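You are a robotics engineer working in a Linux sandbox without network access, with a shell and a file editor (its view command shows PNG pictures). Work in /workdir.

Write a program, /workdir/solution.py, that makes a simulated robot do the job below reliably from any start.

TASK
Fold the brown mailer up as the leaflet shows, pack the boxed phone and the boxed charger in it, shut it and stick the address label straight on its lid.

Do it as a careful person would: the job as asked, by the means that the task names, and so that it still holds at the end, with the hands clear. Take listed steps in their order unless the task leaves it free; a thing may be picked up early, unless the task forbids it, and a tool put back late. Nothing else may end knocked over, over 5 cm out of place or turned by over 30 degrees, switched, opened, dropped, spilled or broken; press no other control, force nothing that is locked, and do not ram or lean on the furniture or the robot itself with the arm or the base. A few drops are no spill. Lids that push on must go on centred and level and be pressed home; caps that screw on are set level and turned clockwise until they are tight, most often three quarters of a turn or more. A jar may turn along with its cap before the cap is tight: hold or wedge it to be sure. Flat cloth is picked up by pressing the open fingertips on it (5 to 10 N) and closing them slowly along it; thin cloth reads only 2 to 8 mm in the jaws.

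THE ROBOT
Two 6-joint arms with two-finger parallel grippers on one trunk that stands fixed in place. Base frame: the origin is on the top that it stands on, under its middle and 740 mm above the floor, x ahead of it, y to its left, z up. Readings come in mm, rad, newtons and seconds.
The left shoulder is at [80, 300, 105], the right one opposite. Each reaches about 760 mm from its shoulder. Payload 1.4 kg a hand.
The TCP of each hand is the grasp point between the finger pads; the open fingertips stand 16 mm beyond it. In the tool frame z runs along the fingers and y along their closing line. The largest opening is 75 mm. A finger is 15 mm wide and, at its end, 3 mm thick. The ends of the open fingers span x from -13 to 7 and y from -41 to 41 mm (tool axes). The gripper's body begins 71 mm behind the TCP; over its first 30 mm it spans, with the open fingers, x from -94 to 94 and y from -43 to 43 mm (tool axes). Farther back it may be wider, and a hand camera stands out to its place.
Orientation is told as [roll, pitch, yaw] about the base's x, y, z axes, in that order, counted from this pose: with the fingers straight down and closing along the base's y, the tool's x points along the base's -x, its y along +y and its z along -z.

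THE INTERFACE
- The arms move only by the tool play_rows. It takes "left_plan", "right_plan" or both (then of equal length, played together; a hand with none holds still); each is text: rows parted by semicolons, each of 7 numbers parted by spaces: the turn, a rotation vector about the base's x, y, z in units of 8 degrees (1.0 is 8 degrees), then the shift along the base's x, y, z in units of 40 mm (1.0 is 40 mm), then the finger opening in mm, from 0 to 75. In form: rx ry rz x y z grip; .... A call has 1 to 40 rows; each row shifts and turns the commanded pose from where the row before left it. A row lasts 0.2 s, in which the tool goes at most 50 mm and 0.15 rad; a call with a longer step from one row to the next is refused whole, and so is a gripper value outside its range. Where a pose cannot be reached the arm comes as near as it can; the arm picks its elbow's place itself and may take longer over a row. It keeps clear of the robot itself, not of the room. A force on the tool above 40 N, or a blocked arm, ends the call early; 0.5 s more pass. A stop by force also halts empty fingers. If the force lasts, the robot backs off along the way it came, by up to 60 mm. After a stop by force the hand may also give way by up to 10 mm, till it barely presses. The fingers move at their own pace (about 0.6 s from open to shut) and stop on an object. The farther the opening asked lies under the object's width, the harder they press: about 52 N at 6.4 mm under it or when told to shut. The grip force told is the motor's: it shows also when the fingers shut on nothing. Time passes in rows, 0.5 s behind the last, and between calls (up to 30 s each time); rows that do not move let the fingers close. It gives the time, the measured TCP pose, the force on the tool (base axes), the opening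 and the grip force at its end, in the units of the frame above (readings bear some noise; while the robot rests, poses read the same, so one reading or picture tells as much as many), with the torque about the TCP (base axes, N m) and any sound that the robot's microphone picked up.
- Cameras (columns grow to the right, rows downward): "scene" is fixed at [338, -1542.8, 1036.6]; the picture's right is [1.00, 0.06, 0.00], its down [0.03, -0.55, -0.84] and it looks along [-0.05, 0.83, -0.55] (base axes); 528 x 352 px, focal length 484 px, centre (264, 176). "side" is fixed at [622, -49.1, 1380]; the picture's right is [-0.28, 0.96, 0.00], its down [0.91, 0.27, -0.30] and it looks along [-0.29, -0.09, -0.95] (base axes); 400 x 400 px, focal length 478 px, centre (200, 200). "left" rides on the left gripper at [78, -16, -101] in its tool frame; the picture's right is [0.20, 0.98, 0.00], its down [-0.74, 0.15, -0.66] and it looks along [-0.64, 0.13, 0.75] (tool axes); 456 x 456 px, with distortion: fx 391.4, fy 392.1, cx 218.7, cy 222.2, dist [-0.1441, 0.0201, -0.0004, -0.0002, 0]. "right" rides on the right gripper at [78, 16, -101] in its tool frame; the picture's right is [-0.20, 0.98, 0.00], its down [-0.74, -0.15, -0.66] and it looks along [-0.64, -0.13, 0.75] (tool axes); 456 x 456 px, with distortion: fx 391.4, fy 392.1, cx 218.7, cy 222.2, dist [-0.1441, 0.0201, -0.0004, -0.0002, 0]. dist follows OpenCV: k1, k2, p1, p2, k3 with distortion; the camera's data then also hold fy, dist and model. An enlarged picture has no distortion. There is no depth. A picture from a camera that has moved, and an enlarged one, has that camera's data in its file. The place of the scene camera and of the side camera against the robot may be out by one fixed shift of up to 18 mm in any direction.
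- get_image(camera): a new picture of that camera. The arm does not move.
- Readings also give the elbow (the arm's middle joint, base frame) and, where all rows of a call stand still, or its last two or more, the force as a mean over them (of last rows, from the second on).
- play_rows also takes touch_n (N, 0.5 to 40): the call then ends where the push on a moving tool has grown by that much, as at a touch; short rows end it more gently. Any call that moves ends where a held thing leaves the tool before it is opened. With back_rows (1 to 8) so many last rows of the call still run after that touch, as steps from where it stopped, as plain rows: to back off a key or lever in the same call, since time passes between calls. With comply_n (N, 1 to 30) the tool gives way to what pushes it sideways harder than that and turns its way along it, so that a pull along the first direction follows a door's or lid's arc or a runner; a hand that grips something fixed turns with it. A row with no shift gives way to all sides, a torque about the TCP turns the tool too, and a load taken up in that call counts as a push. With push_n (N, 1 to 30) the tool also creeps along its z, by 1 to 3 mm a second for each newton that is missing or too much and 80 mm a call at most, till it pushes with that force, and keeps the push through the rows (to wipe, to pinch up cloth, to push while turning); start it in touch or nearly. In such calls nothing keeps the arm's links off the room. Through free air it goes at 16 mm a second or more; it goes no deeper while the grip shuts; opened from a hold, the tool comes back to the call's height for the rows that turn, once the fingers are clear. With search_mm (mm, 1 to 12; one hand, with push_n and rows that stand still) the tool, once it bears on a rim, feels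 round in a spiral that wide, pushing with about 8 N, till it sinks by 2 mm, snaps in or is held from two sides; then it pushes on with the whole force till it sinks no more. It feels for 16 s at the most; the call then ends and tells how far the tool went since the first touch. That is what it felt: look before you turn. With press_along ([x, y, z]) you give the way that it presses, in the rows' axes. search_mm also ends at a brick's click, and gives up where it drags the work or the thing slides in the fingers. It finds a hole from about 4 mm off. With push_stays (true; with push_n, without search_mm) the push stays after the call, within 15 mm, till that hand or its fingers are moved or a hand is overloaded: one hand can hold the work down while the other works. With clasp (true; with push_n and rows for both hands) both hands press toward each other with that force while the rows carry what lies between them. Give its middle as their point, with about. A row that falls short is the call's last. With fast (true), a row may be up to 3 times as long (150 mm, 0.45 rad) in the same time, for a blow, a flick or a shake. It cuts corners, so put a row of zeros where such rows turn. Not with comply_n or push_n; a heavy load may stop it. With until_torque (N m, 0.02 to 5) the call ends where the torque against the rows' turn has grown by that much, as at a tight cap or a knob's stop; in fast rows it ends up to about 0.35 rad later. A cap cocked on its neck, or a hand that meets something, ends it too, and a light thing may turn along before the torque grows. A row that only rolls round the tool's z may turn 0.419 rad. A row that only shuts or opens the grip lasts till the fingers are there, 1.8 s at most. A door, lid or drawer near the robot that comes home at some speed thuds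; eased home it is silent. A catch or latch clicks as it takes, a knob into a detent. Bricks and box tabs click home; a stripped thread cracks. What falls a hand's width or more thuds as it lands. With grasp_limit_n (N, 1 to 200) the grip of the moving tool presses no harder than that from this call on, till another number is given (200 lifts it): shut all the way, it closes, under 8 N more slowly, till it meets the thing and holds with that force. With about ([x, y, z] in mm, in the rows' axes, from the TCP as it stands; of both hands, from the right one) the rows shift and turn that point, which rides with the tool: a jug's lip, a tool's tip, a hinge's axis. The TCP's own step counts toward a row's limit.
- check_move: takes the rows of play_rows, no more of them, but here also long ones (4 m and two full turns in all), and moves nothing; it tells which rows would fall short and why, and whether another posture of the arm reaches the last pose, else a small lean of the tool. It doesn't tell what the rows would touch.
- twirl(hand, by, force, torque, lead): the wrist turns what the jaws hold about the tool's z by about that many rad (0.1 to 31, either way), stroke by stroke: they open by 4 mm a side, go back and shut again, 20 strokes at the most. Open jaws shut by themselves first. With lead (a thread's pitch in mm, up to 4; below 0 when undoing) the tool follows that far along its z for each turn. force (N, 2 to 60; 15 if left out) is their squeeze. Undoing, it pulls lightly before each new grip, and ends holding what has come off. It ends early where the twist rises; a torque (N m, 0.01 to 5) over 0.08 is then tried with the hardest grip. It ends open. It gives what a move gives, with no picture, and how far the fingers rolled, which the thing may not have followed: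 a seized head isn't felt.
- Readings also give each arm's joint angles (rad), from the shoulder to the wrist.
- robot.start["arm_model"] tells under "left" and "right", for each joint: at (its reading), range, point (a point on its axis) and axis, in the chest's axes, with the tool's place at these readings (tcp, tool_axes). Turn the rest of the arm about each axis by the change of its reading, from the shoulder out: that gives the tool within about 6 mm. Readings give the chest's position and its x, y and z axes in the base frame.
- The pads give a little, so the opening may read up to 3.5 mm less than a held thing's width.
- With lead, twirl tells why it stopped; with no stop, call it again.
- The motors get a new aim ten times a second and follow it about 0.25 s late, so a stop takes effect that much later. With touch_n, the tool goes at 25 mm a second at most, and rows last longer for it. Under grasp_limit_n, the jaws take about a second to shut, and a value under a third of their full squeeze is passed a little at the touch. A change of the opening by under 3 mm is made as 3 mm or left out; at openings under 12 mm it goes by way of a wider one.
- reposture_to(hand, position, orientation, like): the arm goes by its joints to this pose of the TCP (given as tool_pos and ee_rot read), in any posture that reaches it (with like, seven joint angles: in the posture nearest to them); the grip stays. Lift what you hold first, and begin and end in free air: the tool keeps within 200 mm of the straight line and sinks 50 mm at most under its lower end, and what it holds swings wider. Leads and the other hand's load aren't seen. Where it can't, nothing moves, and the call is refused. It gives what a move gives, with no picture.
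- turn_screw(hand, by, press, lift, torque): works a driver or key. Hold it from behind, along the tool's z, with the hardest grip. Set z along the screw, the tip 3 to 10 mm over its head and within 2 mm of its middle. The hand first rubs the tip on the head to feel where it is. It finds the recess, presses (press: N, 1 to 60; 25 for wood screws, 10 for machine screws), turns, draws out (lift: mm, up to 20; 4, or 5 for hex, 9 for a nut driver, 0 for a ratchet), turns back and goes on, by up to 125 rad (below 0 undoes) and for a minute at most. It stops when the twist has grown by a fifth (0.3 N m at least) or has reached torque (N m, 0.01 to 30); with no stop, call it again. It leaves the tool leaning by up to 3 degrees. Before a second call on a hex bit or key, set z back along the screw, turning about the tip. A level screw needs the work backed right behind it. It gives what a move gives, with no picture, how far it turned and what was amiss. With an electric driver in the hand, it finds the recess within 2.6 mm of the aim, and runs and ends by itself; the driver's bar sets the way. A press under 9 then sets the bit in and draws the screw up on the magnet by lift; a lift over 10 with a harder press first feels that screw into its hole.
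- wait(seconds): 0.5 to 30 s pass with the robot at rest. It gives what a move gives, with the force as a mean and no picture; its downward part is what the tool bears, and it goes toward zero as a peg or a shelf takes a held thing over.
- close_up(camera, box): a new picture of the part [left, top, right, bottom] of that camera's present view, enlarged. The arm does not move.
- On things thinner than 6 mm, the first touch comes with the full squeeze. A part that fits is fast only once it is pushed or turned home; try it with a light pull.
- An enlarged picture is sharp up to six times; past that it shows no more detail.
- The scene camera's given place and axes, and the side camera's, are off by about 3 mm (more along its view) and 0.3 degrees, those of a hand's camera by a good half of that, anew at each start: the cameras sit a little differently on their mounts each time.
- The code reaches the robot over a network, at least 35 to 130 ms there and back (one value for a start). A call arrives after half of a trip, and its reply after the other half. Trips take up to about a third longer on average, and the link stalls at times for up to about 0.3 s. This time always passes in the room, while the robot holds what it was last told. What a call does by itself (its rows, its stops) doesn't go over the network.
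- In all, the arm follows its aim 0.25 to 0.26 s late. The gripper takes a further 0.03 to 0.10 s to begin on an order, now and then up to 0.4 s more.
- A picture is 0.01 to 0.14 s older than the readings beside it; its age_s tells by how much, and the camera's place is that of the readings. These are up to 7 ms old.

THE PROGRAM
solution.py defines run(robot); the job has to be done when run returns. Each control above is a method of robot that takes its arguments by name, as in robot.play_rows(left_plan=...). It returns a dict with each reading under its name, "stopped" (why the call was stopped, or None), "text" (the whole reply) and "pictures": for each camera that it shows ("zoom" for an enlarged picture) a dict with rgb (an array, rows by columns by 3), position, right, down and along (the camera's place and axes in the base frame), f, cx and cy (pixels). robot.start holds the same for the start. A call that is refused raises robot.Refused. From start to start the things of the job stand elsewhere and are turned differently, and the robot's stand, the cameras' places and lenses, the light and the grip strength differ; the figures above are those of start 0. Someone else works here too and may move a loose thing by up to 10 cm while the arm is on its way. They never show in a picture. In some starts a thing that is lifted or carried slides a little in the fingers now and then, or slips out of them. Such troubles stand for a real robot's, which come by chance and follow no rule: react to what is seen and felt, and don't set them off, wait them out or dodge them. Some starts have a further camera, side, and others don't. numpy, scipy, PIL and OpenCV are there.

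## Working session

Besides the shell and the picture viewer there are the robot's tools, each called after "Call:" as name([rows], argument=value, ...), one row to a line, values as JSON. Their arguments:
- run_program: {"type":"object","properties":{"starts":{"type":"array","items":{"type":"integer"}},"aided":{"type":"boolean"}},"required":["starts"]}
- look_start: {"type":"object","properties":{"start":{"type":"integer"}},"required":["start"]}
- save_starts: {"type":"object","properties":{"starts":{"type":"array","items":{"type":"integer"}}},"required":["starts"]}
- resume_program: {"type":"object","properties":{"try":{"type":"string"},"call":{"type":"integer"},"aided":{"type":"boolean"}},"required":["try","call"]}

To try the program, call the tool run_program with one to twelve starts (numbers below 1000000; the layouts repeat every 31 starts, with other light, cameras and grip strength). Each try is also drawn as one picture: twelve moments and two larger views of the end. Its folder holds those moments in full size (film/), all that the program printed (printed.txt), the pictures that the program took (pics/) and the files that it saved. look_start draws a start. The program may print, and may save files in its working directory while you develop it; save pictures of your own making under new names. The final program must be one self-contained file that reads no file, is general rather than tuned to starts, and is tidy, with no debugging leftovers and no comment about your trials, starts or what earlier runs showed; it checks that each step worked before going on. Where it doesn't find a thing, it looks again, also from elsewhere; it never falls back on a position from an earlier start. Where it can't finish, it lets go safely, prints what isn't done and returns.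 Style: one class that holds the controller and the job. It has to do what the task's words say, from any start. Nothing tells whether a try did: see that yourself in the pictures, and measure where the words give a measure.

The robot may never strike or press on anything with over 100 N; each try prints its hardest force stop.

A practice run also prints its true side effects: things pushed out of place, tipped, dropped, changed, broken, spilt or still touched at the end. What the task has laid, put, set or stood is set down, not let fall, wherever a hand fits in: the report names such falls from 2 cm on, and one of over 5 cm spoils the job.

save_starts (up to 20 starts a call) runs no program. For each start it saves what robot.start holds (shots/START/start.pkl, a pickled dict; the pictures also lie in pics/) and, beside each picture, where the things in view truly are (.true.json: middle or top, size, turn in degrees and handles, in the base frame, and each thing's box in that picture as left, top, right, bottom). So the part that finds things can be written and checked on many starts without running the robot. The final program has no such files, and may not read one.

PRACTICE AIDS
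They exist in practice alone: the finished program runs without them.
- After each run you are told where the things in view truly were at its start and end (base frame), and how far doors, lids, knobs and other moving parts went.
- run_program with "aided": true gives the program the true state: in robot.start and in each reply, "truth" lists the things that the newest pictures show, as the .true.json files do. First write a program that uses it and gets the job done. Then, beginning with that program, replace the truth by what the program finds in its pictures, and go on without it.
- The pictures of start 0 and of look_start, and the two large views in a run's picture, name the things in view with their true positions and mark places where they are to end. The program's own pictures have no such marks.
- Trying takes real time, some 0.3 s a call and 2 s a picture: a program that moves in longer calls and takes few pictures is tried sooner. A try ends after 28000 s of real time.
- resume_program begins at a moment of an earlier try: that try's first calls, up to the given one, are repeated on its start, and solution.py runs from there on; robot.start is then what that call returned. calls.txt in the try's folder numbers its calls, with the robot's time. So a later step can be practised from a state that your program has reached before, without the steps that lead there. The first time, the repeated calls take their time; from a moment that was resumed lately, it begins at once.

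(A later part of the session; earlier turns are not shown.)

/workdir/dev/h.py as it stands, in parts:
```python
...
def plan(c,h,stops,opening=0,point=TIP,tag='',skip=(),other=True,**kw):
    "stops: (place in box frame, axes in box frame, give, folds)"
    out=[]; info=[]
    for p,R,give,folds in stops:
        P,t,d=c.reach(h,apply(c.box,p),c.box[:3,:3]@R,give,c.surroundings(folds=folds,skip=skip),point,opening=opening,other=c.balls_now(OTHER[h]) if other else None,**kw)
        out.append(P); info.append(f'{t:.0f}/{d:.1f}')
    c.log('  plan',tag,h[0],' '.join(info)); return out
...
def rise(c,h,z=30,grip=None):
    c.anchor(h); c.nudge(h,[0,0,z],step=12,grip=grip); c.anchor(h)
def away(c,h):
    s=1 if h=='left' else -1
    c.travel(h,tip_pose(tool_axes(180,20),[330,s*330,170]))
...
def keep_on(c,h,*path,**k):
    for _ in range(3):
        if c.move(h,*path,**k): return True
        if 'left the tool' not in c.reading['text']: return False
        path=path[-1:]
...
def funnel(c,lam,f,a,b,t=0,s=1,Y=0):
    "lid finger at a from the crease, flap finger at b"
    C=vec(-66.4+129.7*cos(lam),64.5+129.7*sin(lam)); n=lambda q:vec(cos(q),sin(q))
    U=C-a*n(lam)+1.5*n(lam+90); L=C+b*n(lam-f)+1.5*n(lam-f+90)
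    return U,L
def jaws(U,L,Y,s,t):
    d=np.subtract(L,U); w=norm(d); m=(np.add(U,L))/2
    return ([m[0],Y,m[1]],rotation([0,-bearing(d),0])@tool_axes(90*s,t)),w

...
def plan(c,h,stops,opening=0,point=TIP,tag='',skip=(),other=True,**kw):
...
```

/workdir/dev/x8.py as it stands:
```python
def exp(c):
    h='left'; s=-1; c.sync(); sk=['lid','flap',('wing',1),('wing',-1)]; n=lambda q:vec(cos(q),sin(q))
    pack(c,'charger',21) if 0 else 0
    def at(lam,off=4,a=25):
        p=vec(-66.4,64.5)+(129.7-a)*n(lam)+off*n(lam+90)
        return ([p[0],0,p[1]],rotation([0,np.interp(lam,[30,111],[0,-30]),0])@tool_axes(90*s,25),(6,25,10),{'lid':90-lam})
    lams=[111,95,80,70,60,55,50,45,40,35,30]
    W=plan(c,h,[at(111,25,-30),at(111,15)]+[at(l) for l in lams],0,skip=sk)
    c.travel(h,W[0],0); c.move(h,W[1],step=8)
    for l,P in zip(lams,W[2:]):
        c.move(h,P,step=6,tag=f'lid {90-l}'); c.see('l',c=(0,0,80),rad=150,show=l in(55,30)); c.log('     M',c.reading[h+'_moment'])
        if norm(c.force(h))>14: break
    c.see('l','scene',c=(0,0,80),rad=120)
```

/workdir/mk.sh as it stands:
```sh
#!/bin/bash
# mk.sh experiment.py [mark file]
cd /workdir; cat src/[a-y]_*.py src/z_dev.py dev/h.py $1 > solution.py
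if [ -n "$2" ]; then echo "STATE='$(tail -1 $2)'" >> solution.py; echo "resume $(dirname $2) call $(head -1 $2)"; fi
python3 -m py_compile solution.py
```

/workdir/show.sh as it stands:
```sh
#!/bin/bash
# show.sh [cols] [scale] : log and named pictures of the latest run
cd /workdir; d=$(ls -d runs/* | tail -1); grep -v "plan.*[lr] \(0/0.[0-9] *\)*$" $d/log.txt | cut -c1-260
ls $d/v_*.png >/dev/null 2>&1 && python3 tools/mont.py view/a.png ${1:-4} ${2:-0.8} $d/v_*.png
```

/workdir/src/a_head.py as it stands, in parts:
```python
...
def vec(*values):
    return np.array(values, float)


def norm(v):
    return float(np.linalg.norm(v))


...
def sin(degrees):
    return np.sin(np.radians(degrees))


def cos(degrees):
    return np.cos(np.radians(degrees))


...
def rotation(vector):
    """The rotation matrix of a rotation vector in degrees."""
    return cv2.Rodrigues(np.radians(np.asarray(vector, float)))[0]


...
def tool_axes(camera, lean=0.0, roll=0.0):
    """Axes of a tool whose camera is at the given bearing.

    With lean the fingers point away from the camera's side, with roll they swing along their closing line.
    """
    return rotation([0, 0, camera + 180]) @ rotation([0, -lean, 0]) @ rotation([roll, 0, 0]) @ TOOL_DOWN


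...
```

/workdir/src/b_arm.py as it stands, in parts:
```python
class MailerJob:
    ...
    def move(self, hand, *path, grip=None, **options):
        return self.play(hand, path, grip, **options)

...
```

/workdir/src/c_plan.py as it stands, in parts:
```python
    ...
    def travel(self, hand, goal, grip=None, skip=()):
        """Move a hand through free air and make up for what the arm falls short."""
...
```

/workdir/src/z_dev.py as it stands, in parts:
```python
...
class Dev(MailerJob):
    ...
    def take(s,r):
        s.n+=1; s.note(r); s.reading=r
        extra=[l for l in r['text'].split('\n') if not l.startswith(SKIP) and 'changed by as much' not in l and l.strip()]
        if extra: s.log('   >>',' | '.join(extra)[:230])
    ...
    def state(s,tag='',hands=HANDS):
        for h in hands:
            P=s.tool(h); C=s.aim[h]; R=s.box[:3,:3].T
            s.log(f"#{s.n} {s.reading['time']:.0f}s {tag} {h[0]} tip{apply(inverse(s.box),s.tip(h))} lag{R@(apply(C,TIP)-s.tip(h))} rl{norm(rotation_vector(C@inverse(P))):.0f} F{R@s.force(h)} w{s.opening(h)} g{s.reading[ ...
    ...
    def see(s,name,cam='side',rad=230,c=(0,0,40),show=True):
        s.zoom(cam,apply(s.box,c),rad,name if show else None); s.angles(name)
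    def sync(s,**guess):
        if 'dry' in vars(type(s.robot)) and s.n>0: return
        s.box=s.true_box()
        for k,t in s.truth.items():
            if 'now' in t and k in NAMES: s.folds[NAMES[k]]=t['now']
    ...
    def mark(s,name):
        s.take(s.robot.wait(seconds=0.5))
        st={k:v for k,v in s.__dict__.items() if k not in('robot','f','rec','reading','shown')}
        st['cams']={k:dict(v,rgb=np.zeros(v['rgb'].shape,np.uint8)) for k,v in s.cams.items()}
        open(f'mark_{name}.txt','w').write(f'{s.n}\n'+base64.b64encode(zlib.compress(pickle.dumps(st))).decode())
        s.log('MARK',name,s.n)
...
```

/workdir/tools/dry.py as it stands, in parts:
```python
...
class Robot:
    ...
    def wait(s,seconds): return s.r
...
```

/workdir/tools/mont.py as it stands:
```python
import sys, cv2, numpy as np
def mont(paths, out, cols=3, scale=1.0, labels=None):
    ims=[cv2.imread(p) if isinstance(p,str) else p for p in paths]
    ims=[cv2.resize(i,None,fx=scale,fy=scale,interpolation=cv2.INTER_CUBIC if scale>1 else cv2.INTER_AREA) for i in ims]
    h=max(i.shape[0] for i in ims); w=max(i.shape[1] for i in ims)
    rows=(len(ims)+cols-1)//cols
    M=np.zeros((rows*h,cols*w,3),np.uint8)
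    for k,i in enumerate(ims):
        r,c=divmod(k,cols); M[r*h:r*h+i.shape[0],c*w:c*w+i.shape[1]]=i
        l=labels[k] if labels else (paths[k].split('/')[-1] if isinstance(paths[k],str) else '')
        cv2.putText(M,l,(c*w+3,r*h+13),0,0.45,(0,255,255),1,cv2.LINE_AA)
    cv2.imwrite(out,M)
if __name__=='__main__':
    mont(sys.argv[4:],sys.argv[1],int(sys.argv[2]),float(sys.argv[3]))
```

View /workdir/view/a.png

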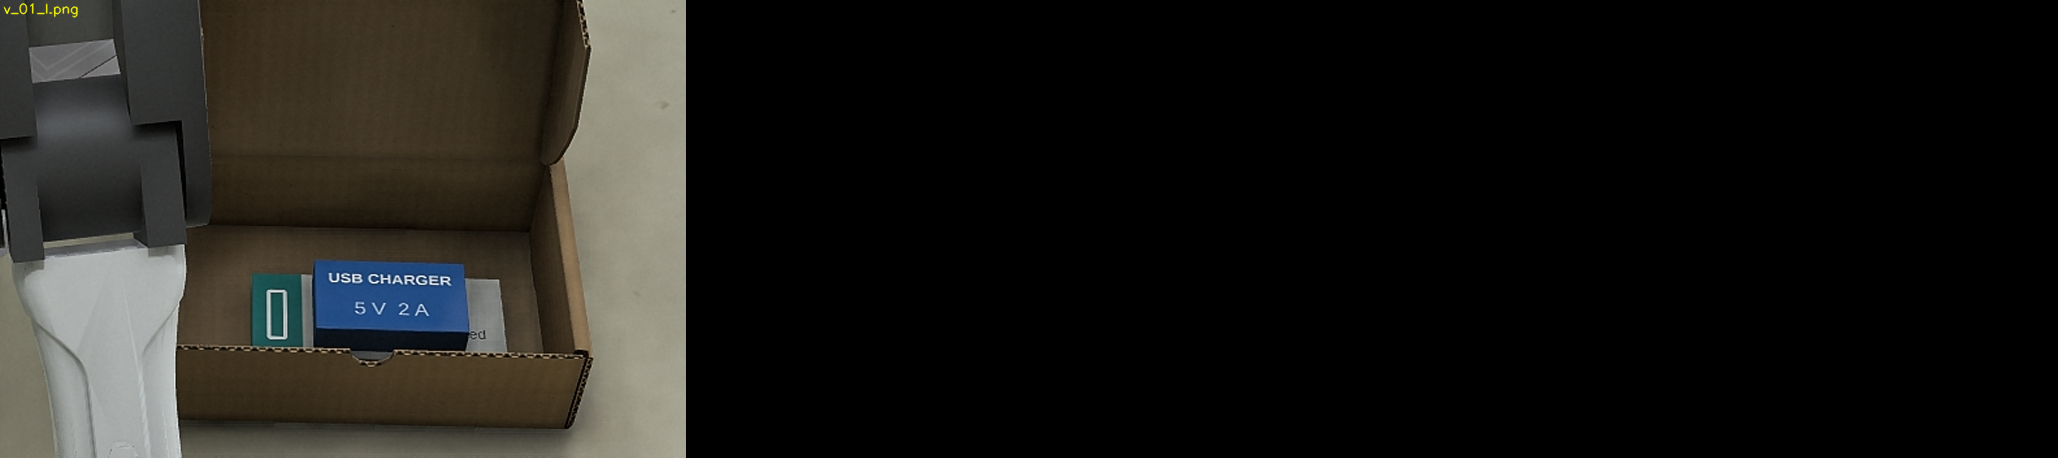

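```bash
cd /workdir && sed -i "s/h='left'; s=-1; c.sync()/h='right'; s=1; c.see('s',show=False); c.sync()/; s/np.interp(lam,\[30,111\],\[0,-30\])/np.interp(lam,[30,111],[-15,-48])/; s/(6,25,10)/(6,15,10)/; s/for l in lams\],0,skip=sk)/for l in lams],0,skip=['lid'])/" dev/x8.py && ./mk.sh dev/x8.py runs/048_start13/mark_packed.txt && python3 tools/dry.py 13 | grep -v " M "
```

```text
resume runs/048_start13 call 418
  plan  r 0/0.2 0/0.0 0/0.0 0/0.0 0/0.0 0/0.0 0/0.0 0/0.0 0/0.0 0/0.0 0/0.0 0/0.0 0/0.0
```

Call:
resume_program(try="048_start13", call=418, aided=true)

```text
start 13: the program ran to its end; ended at 755 s after 26 calls; force stops 0; side effects: post box lid is still touched; picture: runs/050_start13/film.png
truly, at the start (base frame, mm): brown mailer middle [262.0, 17.0, 2.0], turned 92.0 degrees; boxed phone middle [286.0, -343.0, 9.0], turned -174.0 degrees; brown mailer inside top [258.0, 16.0, 3.0], turned 92.0 degrees; boxed charger middle [173.0, -410.0, 10.0], turned 87.0 degrees; address label middle [367.0, 341.0, 75.0], turned 83.0 degrees; label feeder middle [330.0, 346.0, 38.0], turned 83.0 degrees; brown mailer right front ear middle [354.0, 155.0, 2.0], turned to -0.0 degrees (shut 90.0, open 0.0); brown mailer right inner wall middle [254.0, 226.0, 2.0], turned to 0.0 degrees (shut 90.0, open 0.0); brown mailer left inner wall middle [270.0, -193.0, 2.0], turned to 0.0 degrees (shut 90.0, open 0.0); brown mailer right wall top middle [255.0, 191.0, 2.0], turned to 0.0 degrees (shut 90.0, open 0.0); brown mailer left front ear middle [364.0, -115.0, 2.0], turned to -0.0 degrees (shut 90.0, open 0.0); brown mailer left wall top middle [268.0, -158.0, 2.0], turned to 0.0 degrees (shut 90.0, open 0.0); brown mailer right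 outer wall middle [257.0, 156.0, 2.0], turned to 0.0 degrees (shut 90.0, open 0.0); brown mailer left outer wall middle [267.0, -123.0, 2.0], turned to 0.0 degrees (shut 90.0, open 0.0); brown mailer front wall middle [360.0, 20.0, 2.0], turned to 0.0 degrees (shut 90.0, open 0.0); brown mailer right back ear middle [160.0, 148.0, 2.0], turned to 0.0 degrees (shut 90.0, open 0.0)
truly, at the end (base frame, mm): brown mailer middle [248.0, -9.0, 2.0], turned -133.0 degrees; boxed phone middle [234.0, -8.0, 12.0], turned -133.0 degrees; boxed charger middle [229.0, -11.0, 31.0], turned -133.0 degrees; address label middle [367.0, 341.0, 75.0], turned 83.0 degrees; brown mailer lid middle [255.0, -15.0, 98.0], turned to 57.8 degrees (shut 90.0, open 0.0); brown mailer tuck flap middle [199.0, 37.0, 113.0], turned to 70.1 degrees (shut 90.0, open 0.0); brown mailer right lid wing middle [179.0, -78.0, 79.0], turned to 88.2 degrees (shut 90.0, open 0.0); brown mailer front wall middle [199.0, 37.0, 33.0], turned to 89.6 degrees (shut 90.0, open 0.0); brown mailer left lid wing middle [309.0, 62.0, 79.0], turned to 98.2 degrees (shut 90.0, open 0.0); brown mailer right wall top middle [177.0, -86.0, 65.0], turned to 80.5 degrees (shut 90.0, open 0.0); brown mailer back wall middle [296.0, -54.0, 33.0], turned to 91.2 degrees (shut 90.0, open 0.0); brown mailer left wall top middle [320.0, 68.0, 65.0], turned to 81.7 degrees (shut 90.0, open 0.0); brown mailer right inner wall middle [179.0, -83.0, 35.0], turned to 98.8 degrees (shut 90.0, open 0.0); brown mailer right outer wall middle [174.0, -88.0, 33.0], turned to 89.6 degrees (shut 90.0, open 0.0); label feeder middle [330.0, 346.0, 38.0], turned 83.0 degrees; brown mailer left inner wall middle [317.0, 65.0, 34.0], turned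 to 97.6 degrees (shut 90.0, open 0.0)
truly, parts that move: brown mailer right front ear turns from 90 (shut) to 0 (open) degrees: -0 at the start, -0 to -0 on the way, -0 at the end; brown mailer right inner wall turns from 90 (shut) to 0 (open) degrees: 0 at the start, 0 to 98.8 on the way, 98.8 at the end; brown mailer left inner wall turns from 90 (shut) to 0 (open) degrees: 0 at the start, 0 to 97.6 on the way, 97.6 at the end; brown mailer right wall top turns from 90 (shut) to 0 (open) degrees: 0 at the start, 0 to 80.5 on the way, 80.5 at the end; brown mailer left front ear turns from 90 (shut) to 0 (open) degrees: -0 at the start, -0 to -0 on the way, -0 at the end; brown mailer left wall top turns from 90 (shut) to 0 (open) degrees: 0 at the start, 0 to 81.7 on the way, 81.7 at the end; brown mailer right outer wall turns from 90 (shut) to 0 (open) degrees: 0 at the start, 0 to 89.6 on the way, 89.6 at the end; brown mailer left outer wall turns from 90 (shut) to 0 (open) degrees: 0 at the start, 0 to 89.6 on the way, 89.6 at the end
```

```bash
cd /workdir && ./show.sh 3 1.3 | sed 's/be-=90?* fe-=90?* //; s/be+=90?* fe+=90?* //; s/[ior][+-]=[0-9]*?* //g'
```

```text
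  T#419 s [249.  -9.   2.] 137 0 back=90 front=90? w-=98 lid=-21 w+=87 flap=70
#422 742s lid -21 r tip[-106.9   -1.3  162.6] lag[-0.7  1.3 -1.8] rl1 F[-0.7  0.   0.7] w0.0 g43.3
  T#423 l [249.  -9.   2.] 137 0 back=90 front=90? w-=98 lid=-21 w+=87 flap=70
     M [0.0, 0.03, -0.04]
#424 744s lid -5 r tip[-80.4  -0.4 167.5] lag[0.9 0.4 0.9] rl1 F[-3.2 -2.2  1.1] w0.0 g43.4
  T#425 l [249.  -9.   2.] 137 0 back=90 front=90? w-=98 lid=-7 w+=87 flap=70
     M [-0.02, 0.02, 0.02]
#426 746s lid 10 r tip[-52.    0.5 167.4] lag[-0.2 -0.5  0.9] rl1 F[-3.  -1.5 -0.1] w0.0 g43.2
  T#427 l [249.  -9.   2.] 137 0 back=91 front=90? w-=98 lid=9 w+=87 flap=70
     M [0.03, 0.04, 0.0]
#428 747s lid 20 r tip[-35.7   0.4 163.3] lag[ 1.3 -0.4  1. ] rl1 F[-2.  -3.1  1.8] w0.0 g42.8
  T#429 l [249.  -9.   2.] 137 0 back=91 front=90 w-=98 lid=18 w+=87 flap=70
     M [-0.02, 0.02, 0.03]
#430 749s lid 30 r tip[-18.3   0.2 157.2] lag[ 0.8 -0.2  0. ] rl1 F[-1.3  0.4 -1.1] w0.0 g43.0
  T#431 l [249.  -9.   2.] 137 0 back=91 front=90 w-=98 lid=28 w+=87 flap=70
     M [0.0, -0.01, 0.04]
#432 750s lid 35 r tip[ -9.6   0.1 152.1] lag[-0.1 -0.1  0.5] rl1 F[-1.9 -2.5  1.2] w0.0 g43.0
  T#433 l [249.  -9.   2.] 137 0 back=91 front=90 w-=98 lid=34 w+=87 flap=70
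     M [-0.01, 0.02, 0.05]
#434 751s lid 40 r tip[ -3.6   0.3 148.1] lag[ 1.4 -0.3 -0.8] rl1 F[-2.5 -2.7  0.8] w0.0 g43.1
  T#435 l [249.  -9.   2.] 137 0 back=91 front=90 w-=98 lid=37 w+=87 flap=70
     M [-0.03, 0.02, 0.02]
#436 752s lid 45 r tip[  4.6   0.6 141.3] lag[ 0.2 -0.6  0. ] rl1 F[-1.6 -3.   1.7] w0.0 g42.9
  T#437 l [249.  -9.   2.] 137 0 back=91 front=90 w-=98 lid=43 w+=88 flap=70
     M [-0.04, 0.03, 0.03]
#438 753s lid 50 r tip[ 11.1   0.4 134.6] lag[ 0.2 -0.4  0.2] rl1 F[-1.  -1.5  1.9] w0.0 g42.6
  T#439 l [248.  -9.   2.] 137 0 back=91 front=90 w-=98 lid=48 w+=88 flap=70
     M [0.02, 0.04, 0.04]
#440 754s lid 55 r tip[ 16.    0.5 128.8] lag[ 1.1 -0.5 -0.9] rl1 F[-1.4  1.8  1.6] w0.0 g42.8
  T#441 l [248.  -9.   2.] 137 0 back=91 front=90 w-=98 lid=53 w+=88 flap=70
     M [-0.05, 0.01, -0.02]
#442 755s lid 60 r tip[ 21.2   0.5 121.3] lag[ 1.1 -0.5 -1. ] rl0 F[-1.5  0.8  1.9] w0.0 g43.8
  T#443 l [248.  -9.   2.] 137 0 back=91 front=90 w-=98 lid=58 w+=88 flap=70
     M [-0.01, -0.02, 0.02]
  T#444 l [248.  -9.   2.] 137 0 back=91 front=90 w-=98 lid=58 w+=88 flap=70
```

View /workdir/view/a.png

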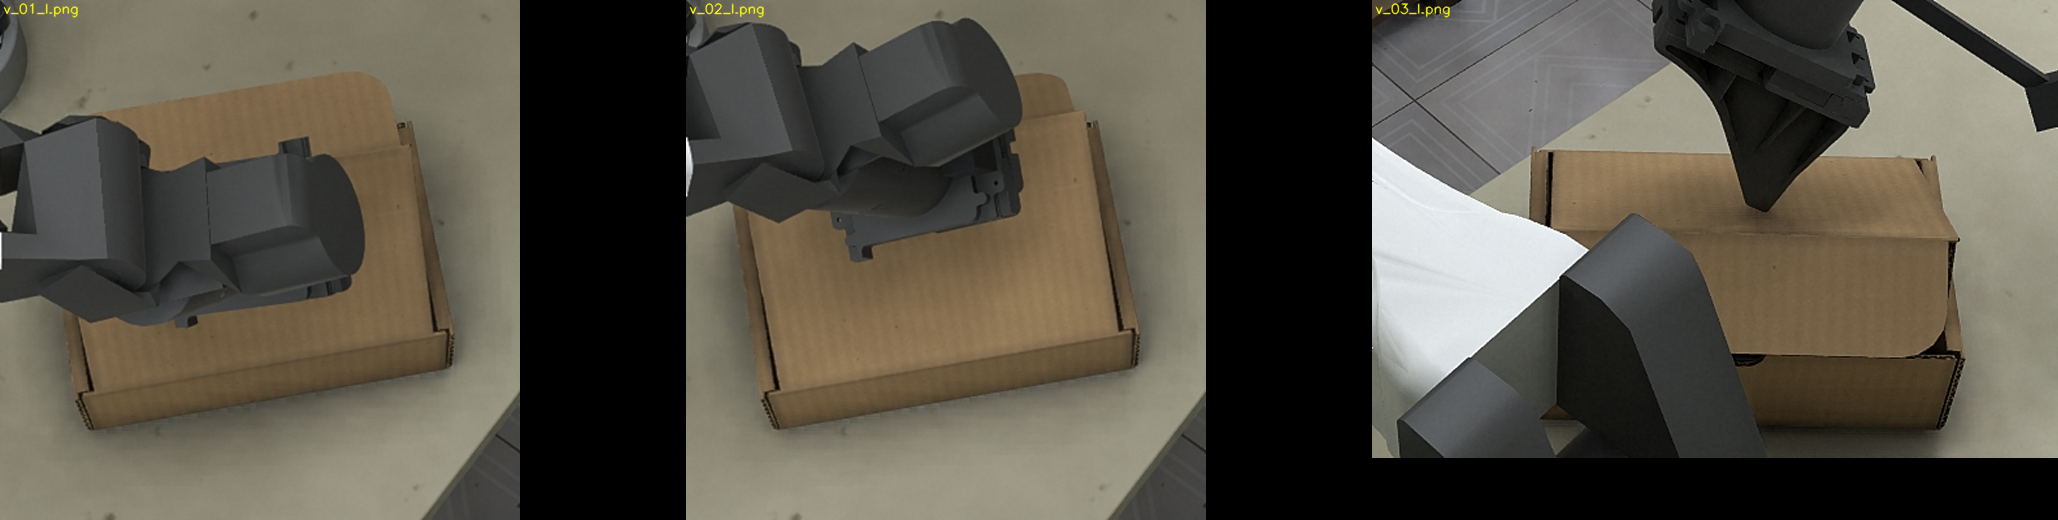

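```bash
cd /workdir && cat >> dev/h.py <<'EOF'
def shut(c,h,s,t=20,Y=0,a=32,b=38,F=116):
    sk=['lid','flap',('wing',1),('wing',-1)]; n=lambda q:vec(cos(q),sin(q)); l0=90-c.folds['lid']; g=(0,12,0)
    def at(lam,off=4,a=a):
        p=vec(-66.4,64.5)+(129.7-a)*n(lam)+off*n(lam+90)
        return ([p[0],Y,p[1]],rotation([0,np.interp(lam,[38,111],[-38,-48]),0])@tool_axes(90*s,t),(6,15,10) if lam>45 else g,{'lid':90-lam})
    W=plan(c,h,[at(l0,25,-30),at(l0,18)]+[at(l,np.interp(l,[38,80],[1.5,4])) for l in np.linspace(l0,38,6)],0,skip=['lid'],tag='pull')
    c.travel(h,W[0],0); c.move(h,*W[1:],step=8,tag='38'); c.see('38',c=(0,0,80),rad=150,show=False)
    def go(U,L,tag,show=False,fix=True):
        (p,R),w=jaws(U,L,Y,s,t); P,=plan(c,h,[(p,R,g,{})],w,skip=sk+['front'])
        keep_on(c,h,P,grip=[w],step=4)
        c.state(tag,[h]); c.see(tag,c=(0,0,80),rad=150,show=show)
    U,L=funnel(c,38,c.folds['flap'],a,b); w=norm(L-U)
    go(U,U+w*n(38),'open'); go(U,U+w*n(15),'rock'); go(U,L,'touch',True)
    for lam,f in((35,92),(30,F),(24,F)): go(*funnel(c,lam,f,a,b),f'f{lam}',lam==24)
    U,L=funnel(c,20,F,a,b); go(U,L,'f20'); w=norm(L-U)
    go(U,U+w*n(25),'let'); U=funnel(c,10,F,a,b)[0]; go(U,U+w*n(15),'10'); U=funnel(c,0,F,a,b)[0]; go(U,U+w*n(8),'0')
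    c.move(h,rest=6,push_n=10,press_along=[0,0,-1],tag='press'); c.see('pressed',c=(0,0,80),rad=150,show=False); c.take(c.robot.wait(seconds=10))
    rise(c,h,70); c.see('free',c=(0,0,80),rad=150,show=False)
    away(c,h); c.see('shut',c=(0,0,60),rad=150); c.see('shut','scene',c=(0,0,60),rad=130); c.sync()
EOF
cat > dev/x8.py <<'EOF'
def exp(c):
    c.see('s',show=False); c.sync(); shut(c,'right',1); c.mark('shut')
EOF
./mk.sh dev/x8.py runs/048_start13/mark_packed.txt && python3 tools/dry.py 13 | grep -v " M "
```

```text
resume runs/048_start13 call 418
  plan pull r 0/0.6 0/0.0 0/0.0 0/0.0 0/0.0 0/0.0 0/0.0 0/0.0
  plan  r 0/0.0
  plan  r 0/0.0
  plan  r 0/0.0
  plan  r 0/0.0
  plan  r 0/0.0
  plan  r 0/0.0
  plan  r 0/0.1
  plan  r 0/0.0
  plan  r 0/0.0
  plan  r 0/0.0
```

Call:
resume_program(try="048_start13", call=418, aided=true)

```text
start 13: the program ran to its end; ended at 786 s after 33 calls; force stops 0; side effects: none; picture: runs/051_start13/film.png
truly, at the start (base frame, mm): brown mailer middle [262.0, 17.0, 2.0], turned 92.0 degrees; boxed phone middle [286.0, -343.0, 9.0], turned -174.0 degrees; brown mailer inside top [258.0, 16.0, 3.0], turned 92.0 degrees; boxed charger middle [173.0, -410.0, 10.0], turned 87.0 degrees; address label middle [367.0, 341.0, 75.0], turned 83.0 degrees; label feeder middle [330.0, 346.0, 38.0], turned 83.0 degrees; brown mailer right front ear middle [354.0, 155.0, 2.0], turned to -0.0 degrees (shut 90.0, open 0.0); brown mailer right inner wall middle [254.0, 226.0, 2.0], turned to 0.0 degrees (shut 90.0, open 0.0); brown mailer left inner wall middle [270.0, -193.0, 2.0], turned to 0.0 degrees (shut 90.0, open 0.0); brown mailer right wall top middle [255.0, 191.0, 2.0], turned to 0.0 degrees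 (shut 90.0, open 0.0); brown mailer left front ear middle [364.0, -115.0, 2.0], turned to -0.0 degrees (shut 90.0, open 0.0); brown mailer left wall top middle [268.0, -158.0, 2.0], turned to 0.0 degrees (shut 90.0, open 0.0); brown mailer right outer wall middle [257.0, 156.0, 2.0], turned to 0.0 degrees (shut 90.0, open 0.0); brown mailer left outer wall middle [267.0, -123.0, 2.0], turned to 0.0 degrees (shut 90.0, open 0.0); brown mailer front wall middle [360.0, 20.0, 2.0], turned to 0.0 degrees (shut 90.0, open 0.0); brown mailer right back ear middle [160.0, 148.0, 2.0], turned to 0.0 degrees (shut 90.0, open 0.0)
truly, at the end (base frame, mm): brown mailer middle [225.0, 11.0, 2.0], turned -138.0 degrees; boxed phone middle [210.0, 13.0, 12.0], turned -138.0 degrees; brown mailer inside top [227.0, 8.0, 3.0], turned -138.0 degrees; boxed charger middle [206.0, 10.0, 31.0], turned -138.0 degrees; address label middle [367.0, 341.0, 75.0], turned 83.0 degrees; label feeder middle [330.0, 346.0, 38.0], turned 83.0 degrees; brown mailer left lid wing middle [294.0, 74.0, 91.0], turned to 98.0 degrees (shut 90.0, open 0.0); brown mailer left wall top middle [302.0, 82.0, 65.0], turned to 81.7 degrees (shut 90.0, open 0.0); brown mailer left outer wall middle [305.0, 84.0, 33.0], turned to 89.6 degrees (shut 90.0, open 0.0); brown mailer left inner wall middle [300.0, 79.0, 34.0], turned to 97.6 degrees (shut 90.0, open 0.0); brown mailer tuck flap middle [185.0, 55.0, 142.0], turned to 57.8 degrees (shut 90.0, open 0.0); brown mailer back wall middle [269.0, -38.0, 33.0], turned to 91.2 degrees (shut 90.0, open 0.0); brown mailer right lid wing middle [152.0, -55.0, 90.0], turned to 88.0 degrees (shut 90.0, open 0.0); brown mailer front wall middle [180.0, 60.0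, 33.0], turned to 91.0 degrees (shut 90.0, open 0.0); brown mailer right wall top middle [147.0, -60.0, 65.0], turned to 80.5 degrees (shut 90.0, open 0.0); brown mailer lid middle [236.0, -1.0, 107.0], turned to 47.7 degrees (shut 90.0, open 0.0)
truly, parts that move: brown mailer right front ear turns from 90 (shut) to 0 (open) degrees: -0 at the start, -0 to -0 on the way, -0 at the end; brown mailer right inner wall turns from 90 (shut) to 0 (open) degrees: 0 at the start, 0 to 98.8 on the way, 98.7 at the end; brown mailer left inner wall turns from 90 (shut) to 0 (open) degrees: 0 at the start, 0 to 97.6 on the way, 97.6 at the end; brown mailer right wall top turns from 90 (shut) to 0 (open) degrees: 0 at the start, 0 to 80.5 on the way, 80.5 at the end; brown mailer left front ear turns from 90 (shut) to 0 (open) degrees: -0 at the start, -0 to -0 on the way, -0 at the end; brown mailer left wall top turns from 90 (shut) to 0 (open) degrees: 0 at the start, 0 to 81.7 on the way, 81.7 at the end; brown mailer right outer wall turns from 90 (shut) to 0 (open) degrees: 0 at the start, 0 to 89.6 on the way, 89.6 at the end; brown mailer left outer wall turns from 90 (shut) to 0 (open) degrees: 0 at the start, 0 to 89.6 on the way, 89.6 at the end
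```

```bash
cd /workdir && ./show.sh 4 1.0 | sed 's/be-=90?* fe-=90?* //; s/be+=90?* fe+=90?* //; s/[ior][+-]=[0-9]*?* //g'
```

```text
  T#419 s [249.  -9.   2.] 137 0 back=90 front=90? w-=98 lid=-21 w+=87 flap=70
#421 746s 38 r tip[  8.5  -0.5 125.8] lag[1.1 0.5 0. ] rl1 F[-2.7 -3.1  2. ] w0.0 g43.0
  T#422 38 [248.  -9.   2.] 137 0 back=91 front=90 w-=98 lid=51 w+=88 flap=70
#423 748s open r tip[ 32.8  -0.  142.5] lag[0.2 0.  1.5] rl1 F[-1.3  0.2 -1.5] w58.8 g0.1
  T#424 open [224.  11.   2.] 133 0 back=91 front=90 w-=98 lid=43 w+=88 flap=70
#425 750s rock r tip[ 40.9  -1.2 135.3] lag[-2.7  1.2 -1.8] rl2 F[-0.4  3.8 -0.9] w58.9 g0.6
  T#426 rock [224.  11.   2.] 133 0 back=91 front=90 w-=98 lid=53 w+=88 flap=70
#427 752s touch r tip[ 41.2  -3.3 126.9] lag[-2.   3.3 -1.3] rl1 F[-2.2  3.7 -1.1] w58.8 g0.1
  T#428 touch [224.  11.   2.] 132 0 back=91 front=90 w-=98 lid=60 w+=88 flap=70
#429 753s f35 r tip[ 40.5  -2.8 115.8] lag[-3.2  2.8 -1. ] rl2 F[-1.5  2.7 -0.5] w52.8 g0.1
  T#430 f35 [224.  11.   2.] 132 0 back=91 front=90 w-=98 lid=68 w+=88 flap=70
#431 755s f30 r tip[ 35.9  -1.4 105.3] lag[-2.1  1.4 -2.2] rl1 F[-2.6  1.6  0.9] w39.6 g0.0
  T#432 f30 [225.  11.   2.] 132 0 back=91 front=90 w-=98 lid=74 w+=89 flap=70
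#433 756s f24 r tip[38.4 -1.  93.1] lag[-1.1  1.  -0.6] rl1 F[-2.6  2.1  0.5] w39.6 g0.0
  T#434 f24 [225.  11.   2.] 132 0 back=91 front=90 w-=98 lid=83 w+=89 flap=70
#435 757s f20 r tip[38.2 -2.2 89.2] lag[ 0.8  2.2 -4.1] rl1 F[-1.8  3.1  2.6] w39.5 g0.0
  T#436 f20 [225.  11.   2.] 132 0 back=91 front=91 w-=98 lid=85 w+=89 flap=61
#437 762s let r tip[ 42.1   0.6 106.3] lag[ 0.9 -0.6  1.5] rl0 F[-0.1 -3.7  1.5] w39.7 g0.0
  T#438 let [225.  11.   2.] 132 0 back=91 front=91 w-=98 lid=63 w+=88 flap=61
#439 763s 10 r tip[49.9  0.4 89.5] lag[-1.  -0.4 -1.4] rl1 F[-0.6  3.3  1.4] w39.7 g0.1
  T#440 10 [225.  11.   2.] 132 0 back=91 front=91 w-=98 lid=75 w+=89 flap=61
#441 765s 0 r tip[52.1  0.6 74.3] lag[-1.  -0.6 -5.5] rl1 F[-0.6 -0.  12.1] w39.6 g0.1
  T#442 0 [225.  11.   2.] 132 0 back=91 front=91 w-=98 lid=86 w+=89 flap=59
#443 767s press r tip[51.7  0.4 74. ] lag[-0.6 -0.4 -5.2] rl1 F[-0.8  1.3 11.4] w39.6 g0.0
  T#444 pressed [225.  11.   2.] 132 0 back=91 front=91 w-=98 lid=86 w+=89 flap=59
  T#447 free [225.  11.   2.] 132 0 back=91 front=91 w-=98 lid=55 w+=88 flap=58
  T#449 shut [225.  11.   2.] 132 0 back=91 front=91 w-=98 lid=48 w+=88 flap=58
  T#450 shut [225.  11.   2.] 132 0 back=91 front=91 w-=98 lid=48 w+=88 flap=58
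MARK shut 451
```

View /workdir/view/a.png

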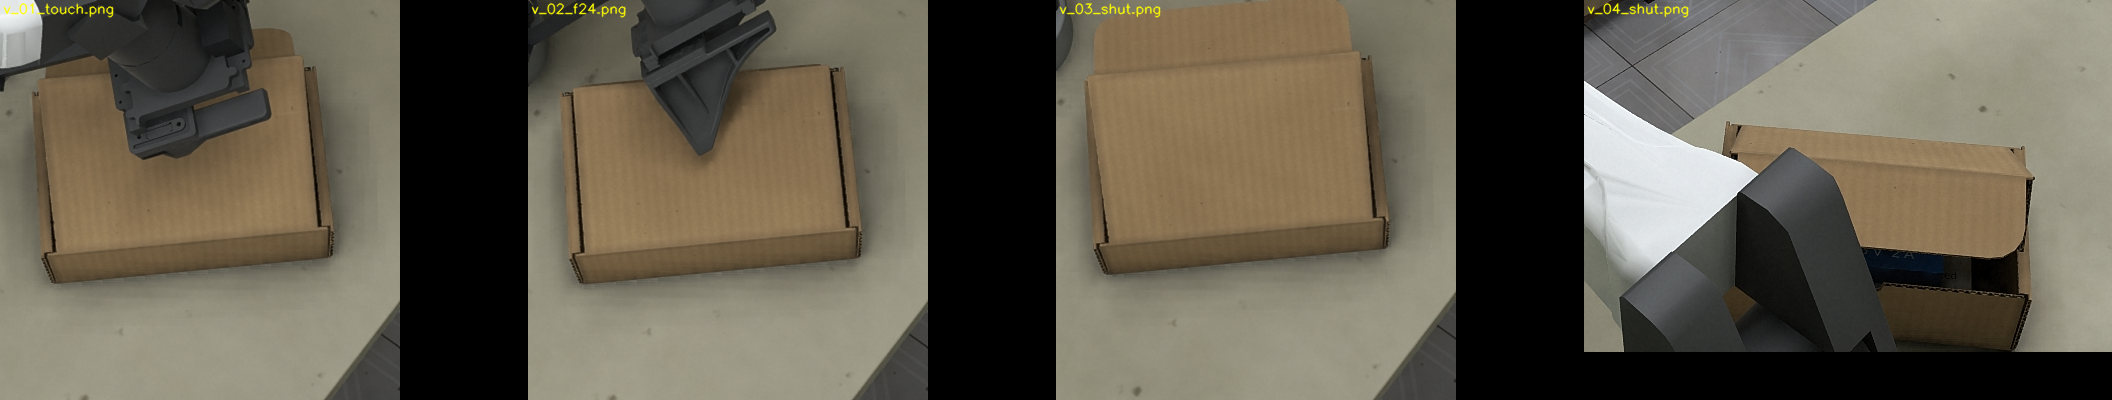

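```bash
cd /workdir && ls && cat mk.sh show.sh && wc -l src/* dev/h.py && cat src/a_head.py
```

```text
__pycache__
dev
mk.sh
old
pics
runs
shots
show.sh
solution.py
src
start0
tools
view
#!/bin/bash
# mk.sh experiment.py [mark file]
cd /workdir; cat src/[a-y]_*.py src/z_dev.py dev/h.py $1 > solution.py
if [ -n "$2" ]; then echo "STATE='$(tail -1 $2)'" >> solution.py; echo "resume $(dirname $2) call $(head -1 $2)"; fi
python3 -m py_compile solution.py
#!/bin/bash
# show.sh [cols] [scale] : log and named pictures of the latest run
cd /workdir; d=$(ls -d runs/* | tail -1); grep -v "plan.*[lr] \(0/0.[0-9] *\)*$" $d/log.txt | cut -c1-260
ls $d/v_*.png >/dev/null 2>&1 && python3 tools/mont.py view/a.png ${1:-4} ${2:-0.8} $d/v_*.png
  181 src/a_head.py
  176 src/b_arm.py
  138 src/c_plan.py
   84 src/z_dev.py
  309 dev/h.py
  888 total
"""Folds a roll-end mailer, packs a phone and a charger in it, shuts it and labels it.

Lengths are in mm and angles in degrees; joint angles alone are in radians. Poses are 4 x 4 matrices.
The mailer's frame has its origin under the middle of its floor, X toward the front wall and Z up.
"""
import cv2
import numpy as np
from scipy.ndimage import map_coordinates

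HANDS = ('left', 'right')
OTHER = {'left': 'right', 'right': 'left'}
JOINTS = [0, 1, 3, 4, 5, 6]
TOOL_DOWN = np.diag([-1.0, 1.0, -1.0])
UP = np.array([0.0, 0.0, 1.0])
TIP = np.array([-3.0, 0.0, 16.0])
SAG_PER_NM = np.array([0.0, 0.14, 0.14, 0.55, 0.55, 0.0])

# The hand as balls (x, y, z, radius) in the tool's frame: one shut finger, from its tip back, and the rest.
FINGER = np.array([(1, 2, 12, 4), (-2, 3, -2, 7), (0, 6, -18, 8), (-24, 5, -18, 6), (-2, 10, -36, 10),
                   (-24, 10, -36, 10), (-44, 8, -36, 8), (-6, 14, -58, 13), (-32, 14, -58, 13), (-58, 14, -60, 13),
                   (-84, 14, -64, 12)], float)
PALM = np.array([(x, y, -83, 13) for x in (-5, -44, -83) for y in (-31, 0, 31)]
                + [(-44, 0, z, 30) for z in (-115, -145, -175)] + [(-82, 0, -110, 16), (15, 0, -120, 8),
                                                                   (45, 0, -118, 10)], float)
HAND_CAMERA = (83.0, 16.0, -112.0, 18.0)

CARD = 3.0
# Each panel: parent, a point of its crease, the axis that folds it inward, and its outline in the flat blank.
PANELS = {
    'floor': (None, None, None, [(66.4, 108.2), (-66.4, 108.2), (-66.4, -108.2), (66.4, -108.2)]),
    'front': ('floor', (66.4, 0), (0, -1), [(66.4, -105), (129.3, -105), (129.3, 105), (66.4, 105)]),
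    'back': ('floor', (-66.4, 0), (0, 1), [(-66.4, 105), (-129.3, 105), (-129.3, -105), (-66.4, -105)]),
    'lid': ('back', (-129.3, 0), (0, 1), [(-129.3, 97), (-259, 97), (-259, -97), (-129.3, -97)]),
    'flap': ('lid', (-259, 0), (0, 1), [(-259, 92.5), (-296, 92.5), (-310, 86), (-315.7, 72),
                                        (-315.7, -72), (-310, -86), (-296, -92.5), (-259, -92.5)]),
}
for side in (1, -1):
    ear = [(69.3, 104.8), (127, 104.8), (125, 141.7), (111.3, 167), (69.3, 167)]
    for name, parent, crease, outline in (
            ('front ear', 'front', 104.8, ear),
            ('back ear', 'back', 104.8, [(-x, y) for x, y in ear[::-1]]),
            ('wing', 'lid', 96.4, [(-132.4, 96.4), (-134, 105), (-138, 114.6), (-146, 124), (-157, 133),
                                   (-186, 150.7), (-233, 150.7), (-252, 96.4)][::-1]),
            ('outer', 'floor', 108.2, [(67.9, 108.2), (67.9, 171.2), (-67.9, 171.2), (-67.9, 108.2)]),
            ('rim', ('outer', side), 171.2, [(63.6, 171.2), (63.6, 178), (-63.6, 178), (-63.6, 171.2)]),
            ('inner', ('rim', side), 178.0, [(63.6, 178), (60.7, 238.5), (-60.7, 238.5), (-63.6, 178)])):
        PANELS[name, side] = (parent, (0, side * crease), (side, 0), [(x, side * y) for x, y in outline][::side])


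def vec(*values):
    return np.array(values, float)


def norm(v):
    return float(np.linalg.norm(v))


def unit(v):
    return np.asarray(v, float) / norm(v)


def sin(degrees):
    return np.sin(np.radians(degrees))


def cos(degrees):
    return np.cos(np.radians(degrees))


def wrap(degrees, period=360.0):
    return (degrees + period / 2) % period - period / 2


def bearing(v):
    return float(np.degrees(np.arctan2(v[1], v[0])))


def rotation(vector):
    """The rotation matrix of a rotation vector in degrees."""
    return cv2.Rodrigues(np.radians(np.asarray(vector, float)))[0]


def rotation_vector(matrix):
    return np.degrees(cv2.Rodrigues(np.ascontiguousarray(matrix[:3, :3]))[0].ravel())


def pose(axes=None, place=(0, 0, 0)):
    matrix = np.eye(4)
    matrix[:3, 3] = place
    if axes is not None:
        matrix[:3, :3] = axes
    return matrix


def shift(*offset):
    return pose(None, np.ravel(offset))


def turn(vector, centre):
    """The motion that turns by a rotation vector about a point."""
    axes = rotation(vector)
    return pose(axes, centre - axes @ centre)


def flat_pose(x, y, yaw):
    return pose(rotation([0, 0, yaw]), (x, y, 0))


def yaw_of(matrix):
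    return bearing(matrix[:2, 0])


def inverse(matrix):
    return pose(matrix[:3, :3].T, -matrix[:3, :3].T @ matrix[:3, 3])


def apply(matrix, points):
    return np.asarray(points, float) @ matrix[:3, :3].T + matrix[:3, 3]


def nearest_axes(matrix):
    u, _, vt = np.linalg.svd(matrix)
    return u @ vt


def between(first, last, part):
    step = rotation_vector(last[:3, :3] @ first[:3, :3].T)
    return pose(rotation(step * part) @ first[:3, :3], first[:3, 3] + part * (last[:3, 3] - first[:3, 3]))


def tool_axes(camera, lean=0.0, roll=0.0):
    """Axes of a tool whose camera is at the given bearing.

    With lean the fingers point away from the camera's side, with roll they swing along their closing line.
    """
    return rotation([0, 0, camera + 180]) @ rotation([0, -lean, 0]) @ rotation([roll, 0, 0]) @ TOOL_DOWN


def tip_pose(axes, place, point=TIP):
    """The pose of the TCP that puts a point of the tool at a place."""
    return pose(axes, np.asarray(place, float) - axes @ np.asarray(point, float))


def panel_pose(name, folds):
    """The motion that takes a panel from the flat blank to its folded place."""
    parent, crease, axis, _ = PANELS[name]
    if parent is None:
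        return np.eye(4)
    return panel_pose(parent, folds) @ turn(vec(*axis, 0) * folds.get(name, 0.0), vec(*crease, CARD / 2))


def block(frame, low, high):
    """An obstacle: the pose of a cuboid's middle, and its half sizes."""
    low, high = np.asarray(low, float), np.asarray(high, float)
    return frame @ shift((low + high) / 2), (high - low) / 2


def gaps(balls, blocks):
    """The distance from each ball to the nearest block, below zero within it."""
    frames, halves = blocks
    local = np.einsum('bji,bkj->bki', frames[:, :3, :3], balls[None, :, :3] - frames[:, None, :3, 3])
    beyond = abs(local) - halves[:, None]
    distance = np.sqrt((np.maximum(beyond, 0) ** 2).sum(2)) + np.minimum(beyond.max(2), 0)
    return distance.min(0) - balls[:, 3]


def descend(cost, scales, steps=(1.0, 0.5, 0.25, 0.12), start=None):
    """A pattern search for the cheapest point; entries of scale zero stay as they are."""
    point = np.zeros(len(scales)) if start is None else np.array(start, float)
    best = cost(point)
    for step in steps:
        moves = [sign * step * row for row in np.diag(scales) if row.any() for sign in (1, -1)]
        improved = best > 1e-9
        while improved:
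            improved = False
            for move in moves:
                value = cost(point + move)
                if value < best - 1e-6:
                    point, best, improved = point + move, value, True
    return point, best
```

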